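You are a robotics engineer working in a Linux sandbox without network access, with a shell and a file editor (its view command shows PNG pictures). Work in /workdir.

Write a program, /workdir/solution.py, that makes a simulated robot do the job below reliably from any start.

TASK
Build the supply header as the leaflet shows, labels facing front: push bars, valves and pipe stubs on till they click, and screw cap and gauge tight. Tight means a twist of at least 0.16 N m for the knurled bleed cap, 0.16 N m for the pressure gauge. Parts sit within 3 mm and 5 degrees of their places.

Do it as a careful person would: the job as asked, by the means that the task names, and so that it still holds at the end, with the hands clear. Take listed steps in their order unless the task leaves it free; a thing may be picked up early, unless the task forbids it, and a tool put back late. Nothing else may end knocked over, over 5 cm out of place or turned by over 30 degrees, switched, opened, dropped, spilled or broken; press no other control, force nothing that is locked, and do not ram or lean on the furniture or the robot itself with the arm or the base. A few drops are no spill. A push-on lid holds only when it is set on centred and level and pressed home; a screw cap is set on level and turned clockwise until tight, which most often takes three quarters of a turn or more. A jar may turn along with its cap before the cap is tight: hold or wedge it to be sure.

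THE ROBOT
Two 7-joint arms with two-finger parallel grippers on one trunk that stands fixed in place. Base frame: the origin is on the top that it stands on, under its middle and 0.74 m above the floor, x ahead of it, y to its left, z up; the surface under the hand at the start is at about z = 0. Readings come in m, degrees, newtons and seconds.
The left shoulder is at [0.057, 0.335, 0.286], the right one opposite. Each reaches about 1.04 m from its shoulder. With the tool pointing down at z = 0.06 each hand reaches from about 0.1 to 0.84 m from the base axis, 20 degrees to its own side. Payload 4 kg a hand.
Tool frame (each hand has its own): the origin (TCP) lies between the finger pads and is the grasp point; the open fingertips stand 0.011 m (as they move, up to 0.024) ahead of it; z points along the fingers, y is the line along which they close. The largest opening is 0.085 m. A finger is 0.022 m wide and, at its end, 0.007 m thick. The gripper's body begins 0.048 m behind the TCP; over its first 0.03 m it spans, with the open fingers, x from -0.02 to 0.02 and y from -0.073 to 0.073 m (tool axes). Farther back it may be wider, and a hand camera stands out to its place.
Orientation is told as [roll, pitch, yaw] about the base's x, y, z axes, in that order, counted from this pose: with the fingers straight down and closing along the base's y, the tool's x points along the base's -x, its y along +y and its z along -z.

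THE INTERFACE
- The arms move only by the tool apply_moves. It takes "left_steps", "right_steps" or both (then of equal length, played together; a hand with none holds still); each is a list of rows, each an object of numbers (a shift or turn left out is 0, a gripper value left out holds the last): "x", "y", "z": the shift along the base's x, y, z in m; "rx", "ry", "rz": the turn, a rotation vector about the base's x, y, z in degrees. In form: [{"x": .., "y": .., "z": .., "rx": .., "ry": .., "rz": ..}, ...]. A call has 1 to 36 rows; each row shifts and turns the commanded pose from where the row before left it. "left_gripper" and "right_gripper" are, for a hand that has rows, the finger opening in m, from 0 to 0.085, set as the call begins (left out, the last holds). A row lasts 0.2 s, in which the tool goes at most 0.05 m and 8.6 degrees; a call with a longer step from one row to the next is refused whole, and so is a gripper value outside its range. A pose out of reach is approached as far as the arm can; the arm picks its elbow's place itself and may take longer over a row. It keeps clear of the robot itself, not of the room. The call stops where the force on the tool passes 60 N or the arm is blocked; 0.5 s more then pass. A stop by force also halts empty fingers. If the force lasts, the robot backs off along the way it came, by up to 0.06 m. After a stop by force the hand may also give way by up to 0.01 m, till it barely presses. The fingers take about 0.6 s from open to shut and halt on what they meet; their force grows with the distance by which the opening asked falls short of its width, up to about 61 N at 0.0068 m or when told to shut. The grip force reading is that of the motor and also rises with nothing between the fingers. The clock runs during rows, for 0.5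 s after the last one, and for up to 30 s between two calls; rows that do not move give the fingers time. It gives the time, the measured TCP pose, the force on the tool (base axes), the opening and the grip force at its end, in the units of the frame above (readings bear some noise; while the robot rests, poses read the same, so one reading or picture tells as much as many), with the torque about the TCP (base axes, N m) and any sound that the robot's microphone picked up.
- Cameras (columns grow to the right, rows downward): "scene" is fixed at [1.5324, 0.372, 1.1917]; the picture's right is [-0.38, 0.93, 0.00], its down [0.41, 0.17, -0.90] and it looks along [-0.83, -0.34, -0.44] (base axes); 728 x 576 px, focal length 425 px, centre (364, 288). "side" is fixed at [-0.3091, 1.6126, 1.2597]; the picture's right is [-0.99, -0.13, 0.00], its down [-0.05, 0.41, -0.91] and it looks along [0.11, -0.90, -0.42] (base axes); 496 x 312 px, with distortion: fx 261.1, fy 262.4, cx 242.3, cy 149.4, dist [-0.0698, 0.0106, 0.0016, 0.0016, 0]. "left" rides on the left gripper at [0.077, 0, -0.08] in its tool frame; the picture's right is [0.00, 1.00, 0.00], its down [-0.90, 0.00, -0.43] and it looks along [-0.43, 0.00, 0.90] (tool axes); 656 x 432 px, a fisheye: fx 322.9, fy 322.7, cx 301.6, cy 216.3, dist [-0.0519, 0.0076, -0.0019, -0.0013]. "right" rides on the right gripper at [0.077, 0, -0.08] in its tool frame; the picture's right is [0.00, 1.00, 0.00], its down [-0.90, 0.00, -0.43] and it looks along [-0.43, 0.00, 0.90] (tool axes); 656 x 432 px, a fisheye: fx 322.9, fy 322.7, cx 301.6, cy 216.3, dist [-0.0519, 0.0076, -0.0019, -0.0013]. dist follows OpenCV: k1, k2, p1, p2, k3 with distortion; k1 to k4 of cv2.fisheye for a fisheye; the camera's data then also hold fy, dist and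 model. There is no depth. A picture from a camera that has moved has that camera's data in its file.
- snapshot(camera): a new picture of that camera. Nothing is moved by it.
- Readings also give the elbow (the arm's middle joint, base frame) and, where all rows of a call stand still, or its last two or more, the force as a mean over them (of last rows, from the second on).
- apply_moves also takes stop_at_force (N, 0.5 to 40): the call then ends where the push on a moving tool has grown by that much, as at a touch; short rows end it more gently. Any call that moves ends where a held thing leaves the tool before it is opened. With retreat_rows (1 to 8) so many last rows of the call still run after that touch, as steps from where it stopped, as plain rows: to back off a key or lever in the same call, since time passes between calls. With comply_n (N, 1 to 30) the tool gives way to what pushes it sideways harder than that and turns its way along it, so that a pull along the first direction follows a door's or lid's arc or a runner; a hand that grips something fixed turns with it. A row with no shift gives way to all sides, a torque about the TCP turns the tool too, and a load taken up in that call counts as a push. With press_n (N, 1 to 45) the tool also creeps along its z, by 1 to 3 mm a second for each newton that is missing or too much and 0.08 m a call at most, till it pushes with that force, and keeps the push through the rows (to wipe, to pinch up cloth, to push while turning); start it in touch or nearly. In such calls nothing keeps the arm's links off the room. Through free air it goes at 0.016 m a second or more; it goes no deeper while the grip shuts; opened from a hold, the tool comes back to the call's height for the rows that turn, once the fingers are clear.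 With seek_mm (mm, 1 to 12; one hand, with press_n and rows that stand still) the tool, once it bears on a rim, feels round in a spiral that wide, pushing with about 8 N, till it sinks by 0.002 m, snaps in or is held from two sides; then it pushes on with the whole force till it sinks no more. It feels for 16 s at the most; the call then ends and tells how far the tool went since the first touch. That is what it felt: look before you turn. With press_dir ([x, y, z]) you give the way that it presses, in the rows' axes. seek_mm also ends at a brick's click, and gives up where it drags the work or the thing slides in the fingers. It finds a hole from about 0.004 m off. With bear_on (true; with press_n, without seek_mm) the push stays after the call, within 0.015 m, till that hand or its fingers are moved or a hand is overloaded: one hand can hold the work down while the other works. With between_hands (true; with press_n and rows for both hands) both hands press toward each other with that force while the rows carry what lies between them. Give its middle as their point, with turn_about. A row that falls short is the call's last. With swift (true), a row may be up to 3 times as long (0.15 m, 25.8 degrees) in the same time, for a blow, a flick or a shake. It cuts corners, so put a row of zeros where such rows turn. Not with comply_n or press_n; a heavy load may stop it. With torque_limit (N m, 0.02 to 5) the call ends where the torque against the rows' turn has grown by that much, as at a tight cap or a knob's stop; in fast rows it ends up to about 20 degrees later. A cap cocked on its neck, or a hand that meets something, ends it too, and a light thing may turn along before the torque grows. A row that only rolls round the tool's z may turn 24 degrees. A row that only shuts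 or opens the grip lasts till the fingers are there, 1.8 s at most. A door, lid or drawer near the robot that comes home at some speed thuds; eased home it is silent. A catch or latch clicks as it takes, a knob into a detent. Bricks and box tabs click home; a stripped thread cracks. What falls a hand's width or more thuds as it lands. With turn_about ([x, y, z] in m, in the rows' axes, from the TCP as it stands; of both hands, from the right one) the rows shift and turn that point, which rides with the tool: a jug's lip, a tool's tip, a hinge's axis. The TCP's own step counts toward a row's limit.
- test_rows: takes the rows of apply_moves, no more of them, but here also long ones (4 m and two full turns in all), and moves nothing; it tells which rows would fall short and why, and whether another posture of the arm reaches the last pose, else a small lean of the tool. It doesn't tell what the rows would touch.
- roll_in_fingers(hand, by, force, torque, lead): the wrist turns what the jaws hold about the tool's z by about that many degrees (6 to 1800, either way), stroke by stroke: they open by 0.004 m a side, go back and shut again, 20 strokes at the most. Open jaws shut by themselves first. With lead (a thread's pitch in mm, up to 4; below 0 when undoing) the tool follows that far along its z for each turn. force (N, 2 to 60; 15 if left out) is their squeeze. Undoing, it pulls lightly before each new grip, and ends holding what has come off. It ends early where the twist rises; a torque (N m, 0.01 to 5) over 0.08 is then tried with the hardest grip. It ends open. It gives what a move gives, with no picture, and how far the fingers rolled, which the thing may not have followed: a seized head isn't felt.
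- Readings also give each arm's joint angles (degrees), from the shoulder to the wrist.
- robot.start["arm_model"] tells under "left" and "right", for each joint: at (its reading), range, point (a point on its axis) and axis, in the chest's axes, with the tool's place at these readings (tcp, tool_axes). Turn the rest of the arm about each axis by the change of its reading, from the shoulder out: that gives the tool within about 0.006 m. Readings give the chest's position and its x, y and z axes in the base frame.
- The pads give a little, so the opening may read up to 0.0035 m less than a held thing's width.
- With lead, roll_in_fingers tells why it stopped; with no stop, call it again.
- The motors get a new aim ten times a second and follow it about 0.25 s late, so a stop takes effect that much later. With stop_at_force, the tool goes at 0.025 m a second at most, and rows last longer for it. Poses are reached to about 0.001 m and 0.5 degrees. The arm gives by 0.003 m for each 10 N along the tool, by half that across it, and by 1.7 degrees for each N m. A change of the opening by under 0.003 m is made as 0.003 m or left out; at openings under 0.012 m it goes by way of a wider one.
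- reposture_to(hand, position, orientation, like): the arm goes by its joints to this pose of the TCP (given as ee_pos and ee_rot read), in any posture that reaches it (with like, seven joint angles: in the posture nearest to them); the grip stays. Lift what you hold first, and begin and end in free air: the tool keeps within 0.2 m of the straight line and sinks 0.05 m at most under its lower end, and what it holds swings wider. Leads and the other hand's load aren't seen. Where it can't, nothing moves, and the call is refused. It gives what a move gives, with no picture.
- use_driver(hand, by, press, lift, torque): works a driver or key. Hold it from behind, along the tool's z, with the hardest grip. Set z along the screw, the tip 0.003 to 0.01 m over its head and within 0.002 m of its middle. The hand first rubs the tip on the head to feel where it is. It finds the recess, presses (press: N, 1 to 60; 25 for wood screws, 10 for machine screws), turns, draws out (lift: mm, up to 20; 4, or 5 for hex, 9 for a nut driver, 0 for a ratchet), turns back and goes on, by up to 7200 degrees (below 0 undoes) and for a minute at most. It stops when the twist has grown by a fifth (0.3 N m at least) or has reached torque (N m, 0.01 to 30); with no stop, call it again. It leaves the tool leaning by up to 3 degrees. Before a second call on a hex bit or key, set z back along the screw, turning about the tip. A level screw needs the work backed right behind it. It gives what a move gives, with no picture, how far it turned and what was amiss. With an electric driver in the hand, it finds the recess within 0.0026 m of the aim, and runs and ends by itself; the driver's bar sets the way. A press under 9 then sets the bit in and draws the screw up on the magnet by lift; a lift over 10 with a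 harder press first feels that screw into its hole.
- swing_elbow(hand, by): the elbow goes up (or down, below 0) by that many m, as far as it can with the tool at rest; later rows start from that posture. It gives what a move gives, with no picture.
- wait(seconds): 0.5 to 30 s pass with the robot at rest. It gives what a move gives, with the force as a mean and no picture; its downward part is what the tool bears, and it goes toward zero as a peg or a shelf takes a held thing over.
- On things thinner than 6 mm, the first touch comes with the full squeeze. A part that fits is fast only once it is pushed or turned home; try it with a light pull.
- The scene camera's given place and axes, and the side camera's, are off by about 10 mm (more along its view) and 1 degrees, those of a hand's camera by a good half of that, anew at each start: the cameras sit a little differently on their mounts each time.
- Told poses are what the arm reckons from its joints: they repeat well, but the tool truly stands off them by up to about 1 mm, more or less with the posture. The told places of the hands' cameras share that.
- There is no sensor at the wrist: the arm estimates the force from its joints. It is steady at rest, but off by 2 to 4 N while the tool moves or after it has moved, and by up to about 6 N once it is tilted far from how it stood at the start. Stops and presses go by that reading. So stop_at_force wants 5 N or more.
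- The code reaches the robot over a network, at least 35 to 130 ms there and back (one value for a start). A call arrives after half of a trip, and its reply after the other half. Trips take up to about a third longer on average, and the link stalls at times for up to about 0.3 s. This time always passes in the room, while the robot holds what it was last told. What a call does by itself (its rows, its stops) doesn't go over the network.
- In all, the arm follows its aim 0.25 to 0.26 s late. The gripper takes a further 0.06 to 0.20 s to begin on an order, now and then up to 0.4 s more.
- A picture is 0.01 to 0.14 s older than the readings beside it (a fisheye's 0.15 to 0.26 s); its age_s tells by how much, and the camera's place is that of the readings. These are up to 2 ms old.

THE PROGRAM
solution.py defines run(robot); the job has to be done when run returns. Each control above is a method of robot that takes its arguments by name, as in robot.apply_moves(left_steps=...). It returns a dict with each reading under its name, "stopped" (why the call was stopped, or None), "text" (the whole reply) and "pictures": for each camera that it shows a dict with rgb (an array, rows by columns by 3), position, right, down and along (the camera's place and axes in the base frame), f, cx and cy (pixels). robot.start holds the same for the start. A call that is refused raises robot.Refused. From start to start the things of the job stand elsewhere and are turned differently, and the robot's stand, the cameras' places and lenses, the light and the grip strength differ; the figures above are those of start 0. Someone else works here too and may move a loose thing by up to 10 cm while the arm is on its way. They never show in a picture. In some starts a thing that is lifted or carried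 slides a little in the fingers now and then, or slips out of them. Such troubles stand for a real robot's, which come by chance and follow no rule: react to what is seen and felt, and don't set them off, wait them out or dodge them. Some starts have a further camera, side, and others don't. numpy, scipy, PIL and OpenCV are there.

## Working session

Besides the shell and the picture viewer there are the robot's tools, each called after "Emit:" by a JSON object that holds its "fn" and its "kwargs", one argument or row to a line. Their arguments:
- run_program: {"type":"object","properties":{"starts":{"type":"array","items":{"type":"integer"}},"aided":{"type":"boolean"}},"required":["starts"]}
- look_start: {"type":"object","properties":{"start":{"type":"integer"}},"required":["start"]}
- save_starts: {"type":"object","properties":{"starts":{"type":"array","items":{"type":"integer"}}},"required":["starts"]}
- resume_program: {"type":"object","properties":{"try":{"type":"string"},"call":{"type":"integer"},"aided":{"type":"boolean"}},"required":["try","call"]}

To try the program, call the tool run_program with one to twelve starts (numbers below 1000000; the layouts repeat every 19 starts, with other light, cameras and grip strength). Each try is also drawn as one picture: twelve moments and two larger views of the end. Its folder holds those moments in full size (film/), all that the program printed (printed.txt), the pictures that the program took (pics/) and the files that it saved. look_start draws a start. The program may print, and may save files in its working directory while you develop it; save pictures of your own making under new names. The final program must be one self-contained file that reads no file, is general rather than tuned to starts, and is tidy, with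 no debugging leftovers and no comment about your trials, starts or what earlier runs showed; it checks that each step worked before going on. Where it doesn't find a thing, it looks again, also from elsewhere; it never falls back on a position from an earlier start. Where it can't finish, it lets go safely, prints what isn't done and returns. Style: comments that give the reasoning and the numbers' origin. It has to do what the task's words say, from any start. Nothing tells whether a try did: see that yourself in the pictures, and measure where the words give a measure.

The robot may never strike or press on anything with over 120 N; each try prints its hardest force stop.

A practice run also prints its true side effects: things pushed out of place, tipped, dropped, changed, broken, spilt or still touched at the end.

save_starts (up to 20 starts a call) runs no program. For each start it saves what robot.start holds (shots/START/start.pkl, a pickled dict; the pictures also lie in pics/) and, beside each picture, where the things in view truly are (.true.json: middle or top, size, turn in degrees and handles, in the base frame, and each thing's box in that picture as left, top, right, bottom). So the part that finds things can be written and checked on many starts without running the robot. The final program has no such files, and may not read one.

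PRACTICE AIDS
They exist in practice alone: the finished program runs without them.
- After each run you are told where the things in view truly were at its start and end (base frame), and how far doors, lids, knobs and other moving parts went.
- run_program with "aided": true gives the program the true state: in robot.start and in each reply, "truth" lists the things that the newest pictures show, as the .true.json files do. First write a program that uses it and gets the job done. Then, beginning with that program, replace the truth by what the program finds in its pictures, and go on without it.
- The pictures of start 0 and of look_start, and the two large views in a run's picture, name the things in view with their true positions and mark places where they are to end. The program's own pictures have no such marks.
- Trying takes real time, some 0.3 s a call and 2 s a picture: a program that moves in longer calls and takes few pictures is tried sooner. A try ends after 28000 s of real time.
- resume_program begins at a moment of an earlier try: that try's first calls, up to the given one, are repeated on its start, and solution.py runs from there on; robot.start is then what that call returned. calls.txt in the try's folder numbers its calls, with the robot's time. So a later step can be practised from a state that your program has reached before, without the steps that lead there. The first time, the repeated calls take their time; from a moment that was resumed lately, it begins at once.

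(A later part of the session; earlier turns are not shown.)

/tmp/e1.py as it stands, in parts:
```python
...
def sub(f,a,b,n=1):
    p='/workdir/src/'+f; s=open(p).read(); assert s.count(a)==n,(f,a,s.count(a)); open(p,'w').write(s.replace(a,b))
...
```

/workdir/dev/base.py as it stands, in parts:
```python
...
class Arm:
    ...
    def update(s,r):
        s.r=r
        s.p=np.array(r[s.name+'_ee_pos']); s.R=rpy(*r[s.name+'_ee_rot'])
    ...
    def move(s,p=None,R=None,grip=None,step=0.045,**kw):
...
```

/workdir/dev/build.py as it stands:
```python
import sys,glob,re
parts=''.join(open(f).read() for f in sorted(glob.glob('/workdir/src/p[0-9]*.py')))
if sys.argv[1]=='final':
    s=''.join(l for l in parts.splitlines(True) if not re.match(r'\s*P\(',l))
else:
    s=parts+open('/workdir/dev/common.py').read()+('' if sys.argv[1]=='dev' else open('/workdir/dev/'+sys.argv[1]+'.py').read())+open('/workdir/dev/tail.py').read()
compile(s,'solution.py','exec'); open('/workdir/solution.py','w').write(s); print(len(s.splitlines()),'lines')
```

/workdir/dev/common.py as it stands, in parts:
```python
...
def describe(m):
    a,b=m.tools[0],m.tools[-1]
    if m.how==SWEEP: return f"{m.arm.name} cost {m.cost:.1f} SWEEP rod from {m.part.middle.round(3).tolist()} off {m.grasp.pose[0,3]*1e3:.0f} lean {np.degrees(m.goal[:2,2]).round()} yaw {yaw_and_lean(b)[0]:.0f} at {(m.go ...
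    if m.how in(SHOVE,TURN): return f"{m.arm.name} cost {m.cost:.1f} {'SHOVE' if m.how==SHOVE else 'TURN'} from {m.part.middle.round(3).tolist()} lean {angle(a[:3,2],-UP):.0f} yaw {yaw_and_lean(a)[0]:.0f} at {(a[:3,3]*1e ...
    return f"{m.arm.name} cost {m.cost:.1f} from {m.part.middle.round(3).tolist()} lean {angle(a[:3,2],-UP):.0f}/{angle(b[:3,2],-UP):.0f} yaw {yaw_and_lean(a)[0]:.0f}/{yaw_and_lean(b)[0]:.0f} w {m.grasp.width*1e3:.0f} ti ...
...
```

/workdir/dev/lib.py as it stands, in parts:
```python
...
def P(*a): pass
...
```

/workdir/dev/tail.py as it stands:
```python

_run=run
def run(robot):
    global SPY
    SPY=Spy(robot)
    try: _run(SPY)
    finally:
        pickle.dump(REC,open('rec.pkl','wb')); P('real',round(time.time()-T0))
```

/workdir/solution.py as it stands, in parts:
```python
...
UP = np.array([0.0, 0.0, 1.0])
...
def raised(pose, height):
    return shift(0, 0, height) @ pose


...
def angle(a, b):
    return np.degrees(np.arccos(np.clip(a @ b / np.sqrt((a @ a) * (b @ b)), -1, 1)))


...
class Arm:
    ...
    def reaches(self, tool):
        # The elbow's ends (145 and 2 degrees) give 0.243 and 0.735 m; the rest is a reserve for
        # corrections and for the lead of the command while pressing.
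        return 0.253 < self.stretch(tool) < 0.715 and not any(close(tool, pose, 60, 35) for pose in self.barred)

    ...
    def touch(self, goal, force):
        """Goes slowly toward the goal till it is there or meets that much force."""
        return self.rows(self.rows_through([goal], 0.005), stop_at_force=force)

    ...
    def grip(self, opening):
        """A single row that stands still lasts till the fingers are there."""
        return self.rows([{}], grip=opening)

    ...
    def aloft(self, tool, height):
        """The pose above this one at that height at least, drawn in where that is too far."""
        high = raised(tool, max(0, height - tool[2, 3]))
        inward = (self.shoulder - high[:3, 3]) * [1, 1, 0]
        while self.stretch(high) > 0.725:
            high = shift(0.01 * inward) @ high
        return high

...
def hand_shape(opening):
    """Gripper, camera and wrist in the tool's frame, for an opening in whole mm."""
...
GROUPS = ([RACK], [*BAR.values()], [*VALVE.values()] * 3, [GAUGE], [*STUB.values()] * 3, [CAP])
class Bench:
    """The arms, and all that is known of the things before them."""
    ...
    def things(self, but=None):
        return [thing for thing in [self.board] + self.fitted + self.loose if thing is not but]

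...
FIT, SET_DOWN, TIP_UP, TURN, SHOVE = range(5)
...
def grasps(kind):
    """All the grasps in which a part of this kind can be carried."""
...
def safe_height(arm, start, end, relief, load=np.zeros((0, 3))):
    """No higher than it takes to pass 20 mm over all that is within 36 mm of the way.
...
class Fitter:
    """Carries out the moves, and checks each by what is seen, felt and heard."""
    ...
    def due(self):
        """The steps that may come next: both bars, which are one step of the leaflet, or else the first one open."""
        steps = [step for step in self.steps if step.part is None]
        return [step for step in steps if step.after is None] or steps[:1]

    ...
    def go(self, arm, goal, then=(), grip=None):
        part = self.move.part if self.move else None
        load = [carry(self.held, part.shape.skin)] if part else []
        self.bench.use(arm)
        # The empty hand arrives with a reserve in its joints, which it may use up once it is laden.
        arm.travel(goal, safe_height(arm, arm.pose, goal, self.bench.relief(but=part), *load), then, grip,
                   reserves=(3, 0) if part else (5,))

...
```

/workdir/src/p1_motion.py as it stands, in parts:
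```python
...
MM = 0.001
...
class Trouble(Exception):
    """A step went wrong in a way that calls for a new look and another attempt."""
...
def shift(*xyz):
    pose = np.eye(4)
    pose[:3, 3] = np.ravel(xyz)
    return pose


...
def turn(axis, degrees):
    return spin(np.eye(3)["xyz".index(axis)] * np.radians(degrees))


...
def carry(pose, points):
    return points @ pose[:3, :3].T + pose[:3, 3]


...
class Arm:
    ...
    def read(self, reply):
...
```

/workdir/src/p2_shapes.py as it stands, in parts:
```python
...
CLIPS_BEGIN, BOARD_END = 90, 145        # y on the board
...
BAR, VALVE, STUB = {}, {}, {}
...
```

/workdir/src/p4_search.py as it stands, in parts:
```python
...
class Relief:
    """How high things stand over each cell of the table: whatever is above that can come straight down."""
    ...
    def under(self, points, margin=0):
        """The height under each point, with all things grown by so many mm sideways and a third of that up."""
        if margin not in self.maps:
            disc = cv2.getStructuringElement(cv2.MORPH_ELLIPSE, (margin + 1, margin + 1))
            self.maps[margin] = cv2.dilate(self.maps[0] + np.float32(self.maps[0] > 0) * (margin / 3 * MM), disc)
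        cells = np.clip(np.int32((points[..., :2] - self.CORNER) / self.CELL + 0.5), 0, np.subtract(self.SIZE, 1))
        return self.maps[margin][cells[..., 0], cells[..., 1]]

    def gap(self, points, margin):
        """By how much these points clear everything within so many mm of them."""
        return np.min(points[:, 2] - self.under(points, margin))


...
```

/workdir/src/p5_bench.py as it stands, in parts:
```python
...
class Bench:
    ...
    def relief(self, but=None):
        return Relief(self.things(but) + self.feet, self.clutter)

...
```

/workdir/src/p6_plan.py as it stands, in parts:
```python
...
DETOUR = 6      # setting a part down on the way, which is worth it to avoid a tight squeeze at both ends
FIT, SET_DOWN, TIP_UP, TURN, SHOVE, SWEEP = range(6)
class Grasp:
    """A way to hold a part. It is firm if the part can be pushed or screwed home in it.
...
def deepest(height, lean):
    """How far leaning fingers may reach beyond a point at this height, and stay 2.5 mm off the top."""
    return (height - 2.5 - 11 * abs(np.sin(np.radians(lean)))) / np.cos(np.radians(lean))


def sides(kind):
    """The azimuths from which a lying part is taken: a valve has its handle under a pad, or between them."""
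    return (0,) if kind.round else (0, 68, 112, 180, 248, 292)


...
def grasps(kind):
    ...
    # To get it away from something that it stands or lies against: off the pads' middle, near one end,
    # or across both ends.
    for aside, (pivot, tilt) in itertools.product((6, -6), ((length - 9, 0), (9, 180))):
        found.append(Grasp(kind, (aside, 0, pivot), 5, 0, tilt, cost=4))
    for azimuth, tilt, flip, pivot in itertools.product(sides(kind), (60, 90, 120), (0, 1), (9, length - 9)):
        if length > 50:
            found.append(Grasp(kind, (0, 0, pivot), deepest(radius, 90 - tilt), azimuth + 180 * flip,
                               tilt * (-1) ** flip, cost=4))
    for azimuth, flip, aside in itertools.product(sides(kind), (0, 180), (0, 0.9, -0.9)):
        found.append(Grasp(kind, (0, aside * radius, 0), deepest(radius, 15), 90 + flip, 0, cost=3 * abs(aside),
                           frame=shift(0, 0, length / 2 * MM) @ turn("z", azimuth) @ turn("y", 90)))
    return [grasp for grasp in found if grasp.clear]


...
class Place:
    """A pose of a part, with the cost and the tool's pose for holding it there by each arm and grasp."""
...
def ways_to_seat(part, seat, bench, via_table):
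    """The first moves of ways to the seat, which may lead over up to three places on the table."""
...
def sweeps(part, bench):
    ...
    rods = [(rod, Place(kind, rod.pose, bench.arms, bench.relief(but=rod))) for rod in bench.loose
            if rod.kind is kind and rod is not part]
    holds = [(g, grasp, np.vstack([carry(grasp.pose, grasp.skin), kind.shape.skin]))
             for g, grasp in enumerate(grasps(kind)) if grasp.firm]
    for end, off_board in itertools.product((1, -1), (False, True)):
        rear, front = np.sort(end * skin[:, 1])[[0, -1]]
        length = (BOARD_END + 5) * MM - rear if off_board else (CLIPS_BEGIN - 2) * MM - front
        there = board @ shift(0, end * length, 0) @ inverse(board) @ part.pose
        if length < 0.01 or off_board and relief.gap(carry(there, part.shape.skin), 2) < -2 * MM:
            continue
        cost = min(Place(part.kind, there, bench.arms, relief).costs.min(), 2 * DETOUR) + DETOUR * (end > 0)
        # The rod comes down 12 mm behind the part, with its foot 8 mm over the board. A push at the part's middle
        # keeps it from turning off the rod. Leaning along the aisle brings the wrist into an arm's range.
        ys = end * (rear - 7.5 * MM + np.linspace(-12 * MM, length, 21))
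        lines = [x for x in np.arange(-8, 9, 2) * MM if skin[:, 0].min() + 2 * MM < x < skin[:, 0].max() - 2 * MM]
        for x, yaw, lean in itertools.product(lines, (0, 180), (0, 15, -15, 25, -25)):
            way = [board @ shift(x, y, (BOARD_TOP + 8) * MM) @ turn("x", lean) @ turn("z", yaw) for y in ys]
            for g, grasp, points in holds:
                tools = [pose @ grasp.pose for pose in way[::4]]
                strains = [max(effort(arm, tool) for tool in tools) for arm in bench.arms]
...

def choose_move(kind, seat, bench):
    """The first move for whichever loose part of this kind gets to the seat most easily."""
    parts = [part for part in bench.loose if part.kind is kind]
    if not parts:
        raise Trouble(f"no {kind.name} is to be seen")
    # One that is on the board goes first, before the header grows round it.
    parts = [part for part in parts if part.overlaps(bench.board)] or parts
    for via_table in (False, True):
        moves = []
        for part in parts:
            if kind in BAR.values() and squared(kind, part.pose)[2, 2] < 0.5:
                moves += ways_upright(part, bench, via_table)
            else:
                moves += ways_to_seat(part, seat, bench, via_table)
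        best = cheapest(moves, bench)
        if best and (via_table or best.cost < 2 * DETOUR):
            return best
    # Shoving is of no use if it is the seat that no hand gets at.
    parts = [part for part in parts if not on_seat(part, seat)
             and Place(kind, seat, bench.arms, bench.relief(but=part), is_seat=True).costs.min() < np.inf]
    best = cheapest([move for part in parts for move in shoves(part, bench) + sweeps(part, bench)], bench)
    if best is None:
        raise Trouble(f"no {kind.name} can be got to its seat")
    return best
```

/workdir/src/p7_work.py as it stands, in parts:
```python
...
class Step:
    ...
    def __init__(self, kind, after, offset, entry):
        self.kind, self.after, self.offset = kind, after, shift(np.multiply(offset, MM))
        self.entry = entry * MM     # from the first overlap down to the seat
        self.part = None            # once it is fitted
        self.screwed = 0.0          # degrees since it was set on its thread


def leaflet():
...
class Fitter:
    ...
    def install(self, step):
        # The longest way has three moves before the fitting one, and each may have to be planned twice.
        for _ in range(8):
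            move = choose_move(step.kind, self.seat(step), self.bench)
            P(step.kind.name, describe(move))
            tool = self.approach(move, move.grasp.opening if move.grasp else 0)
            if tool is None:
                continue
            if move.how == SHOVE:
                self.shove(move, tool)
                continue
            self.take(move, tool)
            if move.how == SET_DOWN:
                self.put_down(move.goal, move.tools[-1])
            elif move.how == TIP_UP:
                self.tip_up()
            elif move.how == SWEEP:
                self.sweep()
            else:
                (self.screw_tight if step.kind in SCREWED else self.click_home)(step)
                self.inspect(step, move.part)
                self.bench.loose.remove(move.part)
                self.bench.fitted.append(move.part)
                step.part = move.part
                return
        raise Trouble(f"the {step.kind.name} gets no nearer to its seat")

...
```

```bash
cd /workdir; cat > /tmp/e31.py <<'E'
exec(open('/tmp/e1.py').read().split('# --- motion')[0])
sub('p6_plan.py','''    for azimuth, flip, aside in itertools.product(sides(kind), (0, 180), (0, 0.9, -0.9)):
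        found.append(Grasp(kind, (0, aside * radius, 0), deepest(radius, 15), 90 + flip, 0, cost=3 * abs(aside),
                           frame=shift(0, 0, length / 2 * MM) @ turn("z", azimuth) @ turn("y", 90)))
''','''    # Between the bars the hand has only 6 mm of play, so a valve that lies there is taken as it comes, also askew.
    asides, skews = (np.linspace(-0.9, 0.9, 7), (0, 18, -18)) if kind in VALVE.values() else ((0, 0.9, -0.9), (0,))
    for azimuth, flip, aside, skew in itertools.product(sides(kind), (0, 180), asides, skews):
        found.append(Grasp(kind, (0, aside * radius, 0), deepest(radius, 15), 90 + flip + skew, 0,
                           frame=shift(0, 0, length / 2 * MM) @ turn("z", azimuth) @ turn("y", 90),
                           cost=3 * abs(aside) + abs(skew) / 4))
''')
sub('p6_plan.py','''        if length < 0.01 or off_board and relief.gap(carry(there, part.shape.skin), 2) < -2 * MM:
            continue
        cost = min(Place(part.kind, there, bench.arms, relief).costs.min(), 2 * DETOUR) + DETOUR * (end > 0)
''','''        caught = ((end * skin[:, 1] > (CLIPS_BEGIN - 3) * MM) & (np.abs(skin[:, 0]) > 22 * MM)).any()
        if length < 0.01 or caught or off_board and relief.gap(carry(there, part.shape.skin), 2) < -2 * MM:
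            continue
        cost = min(Place(part.kind, there, bench.arms, relief).costs.min(), 2 * DETOUR) + DETOUR * (end > 0)
''')
sub('p6_plan.py','''def choose_move(kind, seat, bench):''','''def overhung(part, bench):
    """Whether a handle or the gauge stands out over it by some 3 mm, so that it would lift the header with it."""
    skin = carry(part.pose, part.shape.skin)
    return Relief(bench.fitted).under(skin + 0.2 * (part.middle - skin)).max() > skin[:, 2].max() + 0.01


def choose_move(kind, seat, bench):''')
sub('p6_plan.py','''            else:
                moves += ways_to_seat(part, seat, bench, via_table)
''','''            elif not overhung(part, bench):
                moves += ways_to_seat(part, seat, bench, via_table)
''')
sub('p7_work.py','''        self.screwed = 0.0          # degrees since it was set on its thread
''','''        self.screwed = 0.0          # degrees since it was set on its thread
        self.pushes = 0             # how often it was shoved or swept, to get it free
''')
sub('p7_work.py','''            P(step.kind.name, describe(move))
''','''            P(step.kind.name, describe(move))
            step.pushes += move.how in (SHOVE, SWEEP)
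            if step.pushes > 6 and move.how in (SHOVE, SWEEP):
                raise Trouble(f"the {step.kind.name} is stuck")
''')
E
python3 /tmp/e31.py; export OMP_NUM_THREADS=1 OPENBLAS_NUM_THREADS=1; (timeout 560 python3 /tmp/x3.py 1 runs/013_start114 runs/013_start116 runs/013_start120 runs/016_start147 > /tmp/xa.txt 2>&1 &  timeout 560 python3 /tmp/x3.py 2 runs/013_start115 runs/013_start117 runs/013_start121 runs/013_start122 > /tmp/xb.txt 2>&1; wait); cat /tmp/xa.txt /tmp/xb.txt | sed 's/rod from \[[^]]*\] off -\?[01]//' | cut -c1-150
```

```text
114 0.3 10 [ 10. -79.  -1.] right cost 26.4 SWEEP  lean [  0. -15.] yaw -180 at [267. 176.  26.] by [ -0. 151.   0.] cpu 18
114 0.3 11 [  2. -76. 197.] right cost 35.0 from [0.267, 0.225, 0.03] lean 0/0 yaw 180/-108 w 59 tip 29 to [0.4, 0.02, 0.01] up 0 cpu 12
114 0.3 12 [ -8. -73.  -8.] right cost 23.1 SWEEP  lean [ 0. -0.] yaw -180 at [263. 181.  26.] by [ -0. 144.   0.] cpu 5
116 0.4 10 [  2. -77. 202.] right cost 37.7 from [0.267, 0.322, 0.03] lean 0/0 yaw 4/-168 w 59 tip 28 to [0.35, 0.2, 0.01] up 0 cpu 12
116 0.4 11 [ -5. -82. 177.] right cost 27.6 from [0.26, 0.317, 0.03] lean 0/0 yaw -3/-150 w 54 tip 27 to [0.33, 0.2, 0.01] up 0 cpu 12
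116 0.4 12 [  5. -77.  19.] right cost 34.1 from [0.27, 0.322, 0.03] lean 0/0 yaw -179/-168 w 59 tip 24 to [0.32, 0.18, 0.01] up 0 cpu 12
120 0.1 10 [ -6. -74. 169.] right cost 11.3 SWEEP  lean [0. 0.] yaw -180 at [264. -21.  26.] by [ -0. 264.  -0.] cpu 6
120 0.1 11 [ -7. -85. -17.] right cost 11.2 SWEEP  lean [0. 0.] yaw -180 at [264. -35.  26.] by [ -0. 277.  -0.] cpu 7
120 0.1 12 [  6. -72.  16.] left cost 32.4 from [0.272, 0.028, 0.03] lean 0/0 yaw 178/162 w 58 tip 24 to [0.41, -0.03, 0.01] up 0 cpu 12
147 0.4 10 [ -7. -83. 174.] left cost 16.5 SWEEP  lean [-0. -0.] yaw -180 at [261. 269.  26.] by [ -0. 274.   0.] cpu 4
147 0.4 11 [  9. -84.   1.] right cost 28.7 from [0.275, 0.316, 0.03] lean 0/0 yaw -179/-60 w 54 tip 27 to [0.25, 0.1, 0.01] up 0 cpu 12
147 0.4 12 [ -3. -80. 151.] left cost 15.7 SWEEP  lean [-0. -0.] yaw -180 at [261. 269.  26.] by [ -0. 273.   0.] cpu 4
115 0.4 10 [  9. -81. 183.] right cost 32.4 from [0.274, 0.32, 0.03] lean 0/0 yaw -177/-60 w 54 tip 27 to [0.4, 0.17, 0.01] up 0 cpu 14
115 0.4 11 [  9. -83. 178.] left cost 17.3 SWEEP  lean [ 0. -0.] yaw -180 at [261. 271.  26.] by [ -1. 272.   0.] cpu 16
115 0.4 12 [ -9. -69. 178.] left cost 14.6 SWEEP  lean [ 0. -0.] yaw -180 at [261. 284.  26.] by [ -1. 258.   0.] cpu 4
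117 0.3 10 [  1. -76. 159.] right cost 21.3 SWEEP  lean [-0.  0.] yaw 180 at [265. 176.  26.] by [  0. 145.  -0.] cpu 19
117 0.3 11 [ -6. -74.  -2.] right cost 22.3 SWEEP  lean [-0.  0.] yaw 180 at [263. 178.  26.] by [  0. 147.  -0.] cpu 6
117 0.3 12 [  2. -74.  16.] right cost 33.4 from [0.267, 0.225, 0.03] lean 0/0 yaw 178/-108 w 59 tip 24 to [0.3, 0.08, 0.01] up 0 cpu 13
121 0.3 10 [ -7. -84.  -9.] left cost 13.7 SWEEP  lean [-0.  0.] yaw 180 at [262. 167.  26.] by [  0. 275.  -0.] cpu 5
121 0.3 11 [ -0. -75. -22.] left cost 13.8 SWEEP  lean [-0.  0.] yaw 180 at [262. 178.  26.] by [  0. 265.  -0.] cpu 17
121 0.3 12 [  2. -78.  29.] left cost 14.9 SWEEP  lean [-0.  0.] yaw 180 at [262. 175.  26.] by [  0. 267.  -0.] cpu 16
122 0.1 10 [ -5. -80. 180.] right cost 29.3 from [0.26, 0.02, 0.03] lean 0/0 yaw 180/-150 w 54 tip 27 to [0.35, -0.22, 0.01] up 0 cpu 13
122 0.1 11 [ -9. -69.  -6.] left cost 14.2 SWEEP  lean [  0. -15.] yaw -180 at [261. -17.  26.] by [ -0. 259.  -0.] cpu 5
122 0.1 12 [  8. -76. 174.] left cost 13.7 SWEEP  lean [0. 0.] yaw -180 at [267. -24.  26.] by [ -0. 266.  -0.] cpu 17
```

```bash
cd /workdir; cmp solution.py /tmp/solution_020.py && echo "solution.py = 020 build"; diff -u /tmp/src_020/p6_plan.py src/p6_plan.py | grep -E '^[+-]' | cut -c1-130; diff -u /tmp/src_020/p7_work.py src/p7_work.py | grep -E '^[+-]' | grep -i push | cut -c1-130; ls runs | tail -2
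```

```text
solution.py = 020 build
--- /tmp/src_020/p6_plan.py	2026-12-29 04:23:39.577086113 +0000
+++ src/p6_plan.py	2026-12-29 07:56:36.721495960 +0000
-FIT, SET_DOWN, TIP_UP, TURN, SHOVE = range(5)
+FIT, SET_DOWN, TIP_UP, TURN, SHOVE, SWEEP = range(6)
-    for azimuth, flip, aside in itertools.product(sides(kind), (0, 180), (0, 0.9, -0.9)):
-        found.append(Grasp(kind, (0, aside * radius, 0), deepest(radius, 15), 90 + flip, 0, cost=3 * abs(aside),
-                           frame=shift(0, 0, length / 2 * MM) @ turn("z", azimuth) @ turn("y", 90)))
+    # Between the bars the hand has only 6 mm of play, so a valve that lies there is taken as it comes, also askew.
+    asides, skews = (np.linspace(-0.9, 0.9, 7), (0, 18, -18)) if kind in VALVE.values() else ((0, 0.9, -0.9), (0,))
+    for azimuth, flip, aside, skew in itertools.product(sides(kind), (0, 180), asides, skews):
+        found.append(Grasp(kind, (0, aside * radius, 0), deepest(radius, 15), 90 + flip + skew, 0,
+                           frame=shift(0, 0, length / 2 * MM) @ turn("z", azimuth) @ turn("y", 90),
+                           cost=3 * abs(aside) + abs(skew) / 4))
-        arm, start, end, paths = self.arm, self.tools[0], self.tools[-1], [self.tools]
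-        if self.how in (FIT, SET_DOWN):
+        arm, (start, end), paths = self.arm, self.tools[:2], [self.tools]
+        if self.how in (FIT, SET_DOWN, SWEEP):
-            paths = [[start, ends[0]] + arm.arc(*ends, long_way) + [end] for long_way in (False, True)]
+            paths = [[start, ends[0]] + arm.arc(*ends, long_way) + self.tools[1:] for long_way in (False, True)]
+def sweeps(part, bench):
+    """Moves that push a part along the aisle between the bars, with a loose stub as a rod.
+
+    Once stubs stand in the header, the wrist is too wide for the fingers to get down there, except at the
+    nipples' end. The part goes up to the clips, which may catch it, or on over the board's end.
+    """
+    board, kind, relief, moves = bench.board.pose, STUB[BLUE], bench.relief(but=part), []
+    skin, middle = carry(inverse(board) @ part.pose, part.shape.skin), carry(inverse(board), part.middle)
+    if abs(middle[0]) > ROWS[RED] * MM or abs(middle[1]) > BOARD_END * MM:
+        return moves
+    rods = [(rod, Place(kind, rod.pose, bench.arms, bench.relief(but=rod))) for rod in bench.loose
+            if rod.kind is kind and rod is not part]
+    holds = [(g, grasp, np.vstack([carry(grasp.pose, grasp.skin), kind.shape.skin]))
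+             for g, grasp in enumerate(grasps(kind)) if grasp.firm]
+    for end, off_board in itertools.product((1, -1), (False, True)):
+        rear, front = np.sort(end * skin[:, 1])[[0, -1]]
+        length = (BOARD_END + 5) * MM - rear if off_board else (CLIPS_BEGIN - 2) * MM - front
+        there = board @ shift(0, end * length, 0) @ inverse(board) @ part.pose
+        caught = ((end * skin[:, 1] > (CLIPS_BEGIN - 3) * MM) & (np.abs(skin[:, 0]) > 22 * MM)).any()
+        if length < 0.01 or caught or off_board and relief.gap(carry(there, part.shape.skin), 2) < -2 * MM:
+            continue
+        cost = min(Place(part.kind, there, bench.arms, relief).costs.min(), 2 * DETOUR) + DETOUR * (end > 0)
+        # The rod comes down 12 mm behind the part, with its foot 8 mm over the board. A push at the part's middle
+        # keeps it from turning off the rod. Leaning along the aisle brings the wrist into an arm's range.
+        ys = end * (rear - 7.5 * MM + np.linspace(-12 * MM, length, 21))
+        lines = [x for x in np.arange(-8, 9, 2) * MM if skin[:, 0].min() + 2 * MM < x < skin[:, 0].max() - 2 * MM]
+        for x, yaw, lean in itertools.product(lines, (0, 180), (0, 15, -15, 25, -25)):
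+            way = [board @ shift(x, y, (BOARD_TOP + 8) * MM) @ turn("x", lean) @ turn("z", yaw) for y in ys]
+            for g, grasp, points in holds:
+                tools = [pose @ grasp.pose for pose in way[::4]]
+                strains = [max(effort(arm, tool) for tool in tools) for arm in bench.arms]
+                if min(strains) < np.inf:
+                    total = (cost + abs(x - middle[0]) / 0.003 + (angle(tools[0][:3, 2], -UP) / 20) ** 2
+                             + crowding(relief, np.vstack([carry(pose, points) for pose in way])))
+                    moves += [Move(SWEEP, total + strains[a] + here.costs[a, g], rod, arm, grasp,
+                                   [here.tools[a, g]] + tools, way[0])
+                              for a, arm in enumerate(bench.arms) for rod, here in rods if (a, g) in here.tools]
+    return moves
+
+
+def overhung(part, bench):
+    """Whether a handle or the gauge stands out over it by some 3 mm, so that it would lift the header with it."""
+    skin = carry(part.pose, part.shape.skin)
+    return Relief(bench.fitted).under(skin + 0.2 * (part.middle - skin)).max() > skin[:, 2].max() + 0.01
+
+
-            else:
+            elif not overhung(part, bench):
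-    best = cheapest([move for part in parts for move in shoves(part, bench)], bench)
+    best = cheapest([move for part in parts for move in shoves(part, bench) + sweeps(part, bench)], bench)
+        self.pushes = 0             # how often it was shoved or swept, to get it free
+    def push_along(arm, tool, way):
+        """From this pose, as far as the way goes or till what is pushed is stuck."""
+        P('  pushed', fmt(tool, arm.pose), arm.force)
+        self.push_along(move.arm, tool, move.tools)
+        self.push_along(move.arm, tool, move.tools[1:])
+            step.pushes += move.how in (SHOVE, SWEEP)
+            if step.pushes > 6 and move.how in (SHOVE, SWEEP):
021_start224
021_start227
```

```bash
cd /workdir; cat > dev/m_aisle.py <<'E'

# ---- practice only: fault injection
RNG=None; PLAN=[]
class TimeUp(Exception): pass
def maydrop(F,goal):
    m=F.move; step=F.due()[0]
    if step not in PLAN or m.how!=FIT: return
    PLAN.remove(step); arm=m.arm; B=F.bench; step.pushes=0
    for _ in range(20):
        spot=carry(B.board.pose,np.array([RNG.uniform(-7,4),RNG.uniform(-50,90),0])*MM)
        foot=carry(goal,F.held[:3,3]); g=shift(*(spot-foot)[:2],0)@goal
        h=safe_height(arm,g,g,B.relief(but=m.part),carry(F.held,m.part.shape.skin)); g=arm.aloft(raised(g,-.03),h)
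        if arm.reaches(g): break
    F.go(arm,g)
    R=B.relief(but=m.part); pts=np.vstack([hand_shape(45).skin,carry(F.held,m.part.shape.skin)])
    low=raised(g,-np.clip(R.gap(carry(g,pts),6)-.004,0,.05))
    if arm.reaches(low): arm.touch(low,10)
    arm.grip(m.grasp.opening); p=arm.pose[:3,3].round(3)
    arm.move([raised(arm.pose,.03)],exact=False); raise Trouble(f'INJECTED DROP of {m.part.kind.name} at {p}')
_holding=Fitter.holding
def holding(F):
    if F.move and F.lifted and F.move.arm.opening>F.move.grasp.opening-.003: return False
    return _holding(F)
Fitter.holding=holding
_build=Fitter.build
def build(F):
    global RNG
    RNG=np.random.default_rng(int(F.robot.start['pictures']['left']['rgb'].sum()))
    PLAN[:]=[F.steps[i] for i in (10,11,12,int(RNG.choice([6,10,11])))]
    F.steps=F.steps[:13]
    try: _build(F)
    except Trouble as t: P('GIVEN UP',t); raise
    except TimeUp: P('TIME UP'); print('time up')
Fitter.build=build
_survey=Bench.survey
def survey(B,seats):
    if NOW[0]>2500: raise TimeUp()
    _survey(B,seats)
    T=B.things(); REC[-1].update(tag='survey',things=[(t.kind.name,t.pose.copy()) for t in T],index=0,nfitted=len(B.fitted),held=None,mount={a.name:a.mount for a in B.arms},grey={a.name:a.grey for a in B.arms},seats=[(k.name,s) for k,s in seats])
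    y=B.board.pose[1,3]
    P('  lying',[(t['name'],[round(t['centre'][0]-.265,3),round(t['centre'][1]-y,3),t['centre'][2]],t['tilt'],t['yaw']) for t in SPY.truth or [] if t['tilt']>5 or abs(t['centre'][0]-.265)<.025 and abs(t['centre'][1]-y)<.15], 'due',sum(len(g) for g in GROUPS)-len(B.fitted))
Bench.survey=survey
E
python3 - <<'E'
s=open('/workdir/dev/common.py').read()
s=s.replace("off {m.grasp.pose[0,3]*1e3:.0f} lean","hand {angle(a[:3,2],-UP):.0f} lean")
open('/workdir/dev/common.py','w').write(s)
E
python3 dev/build.py m_aisle; python3 -c "
import importlib.util,time
t=time.time()
sp=importlib.util.spec_from_file_location('s','/workdir/solution.py')
import os; os.chdir('/tmp')
m=importlib.util.module_from_spec(sp); sp.loader.exec_module(m); print(len(m.grasps(m.VALVE[m.BLUE])),time.time()-t)"
```

```text
2270 lines
547 2.503321647644043
```

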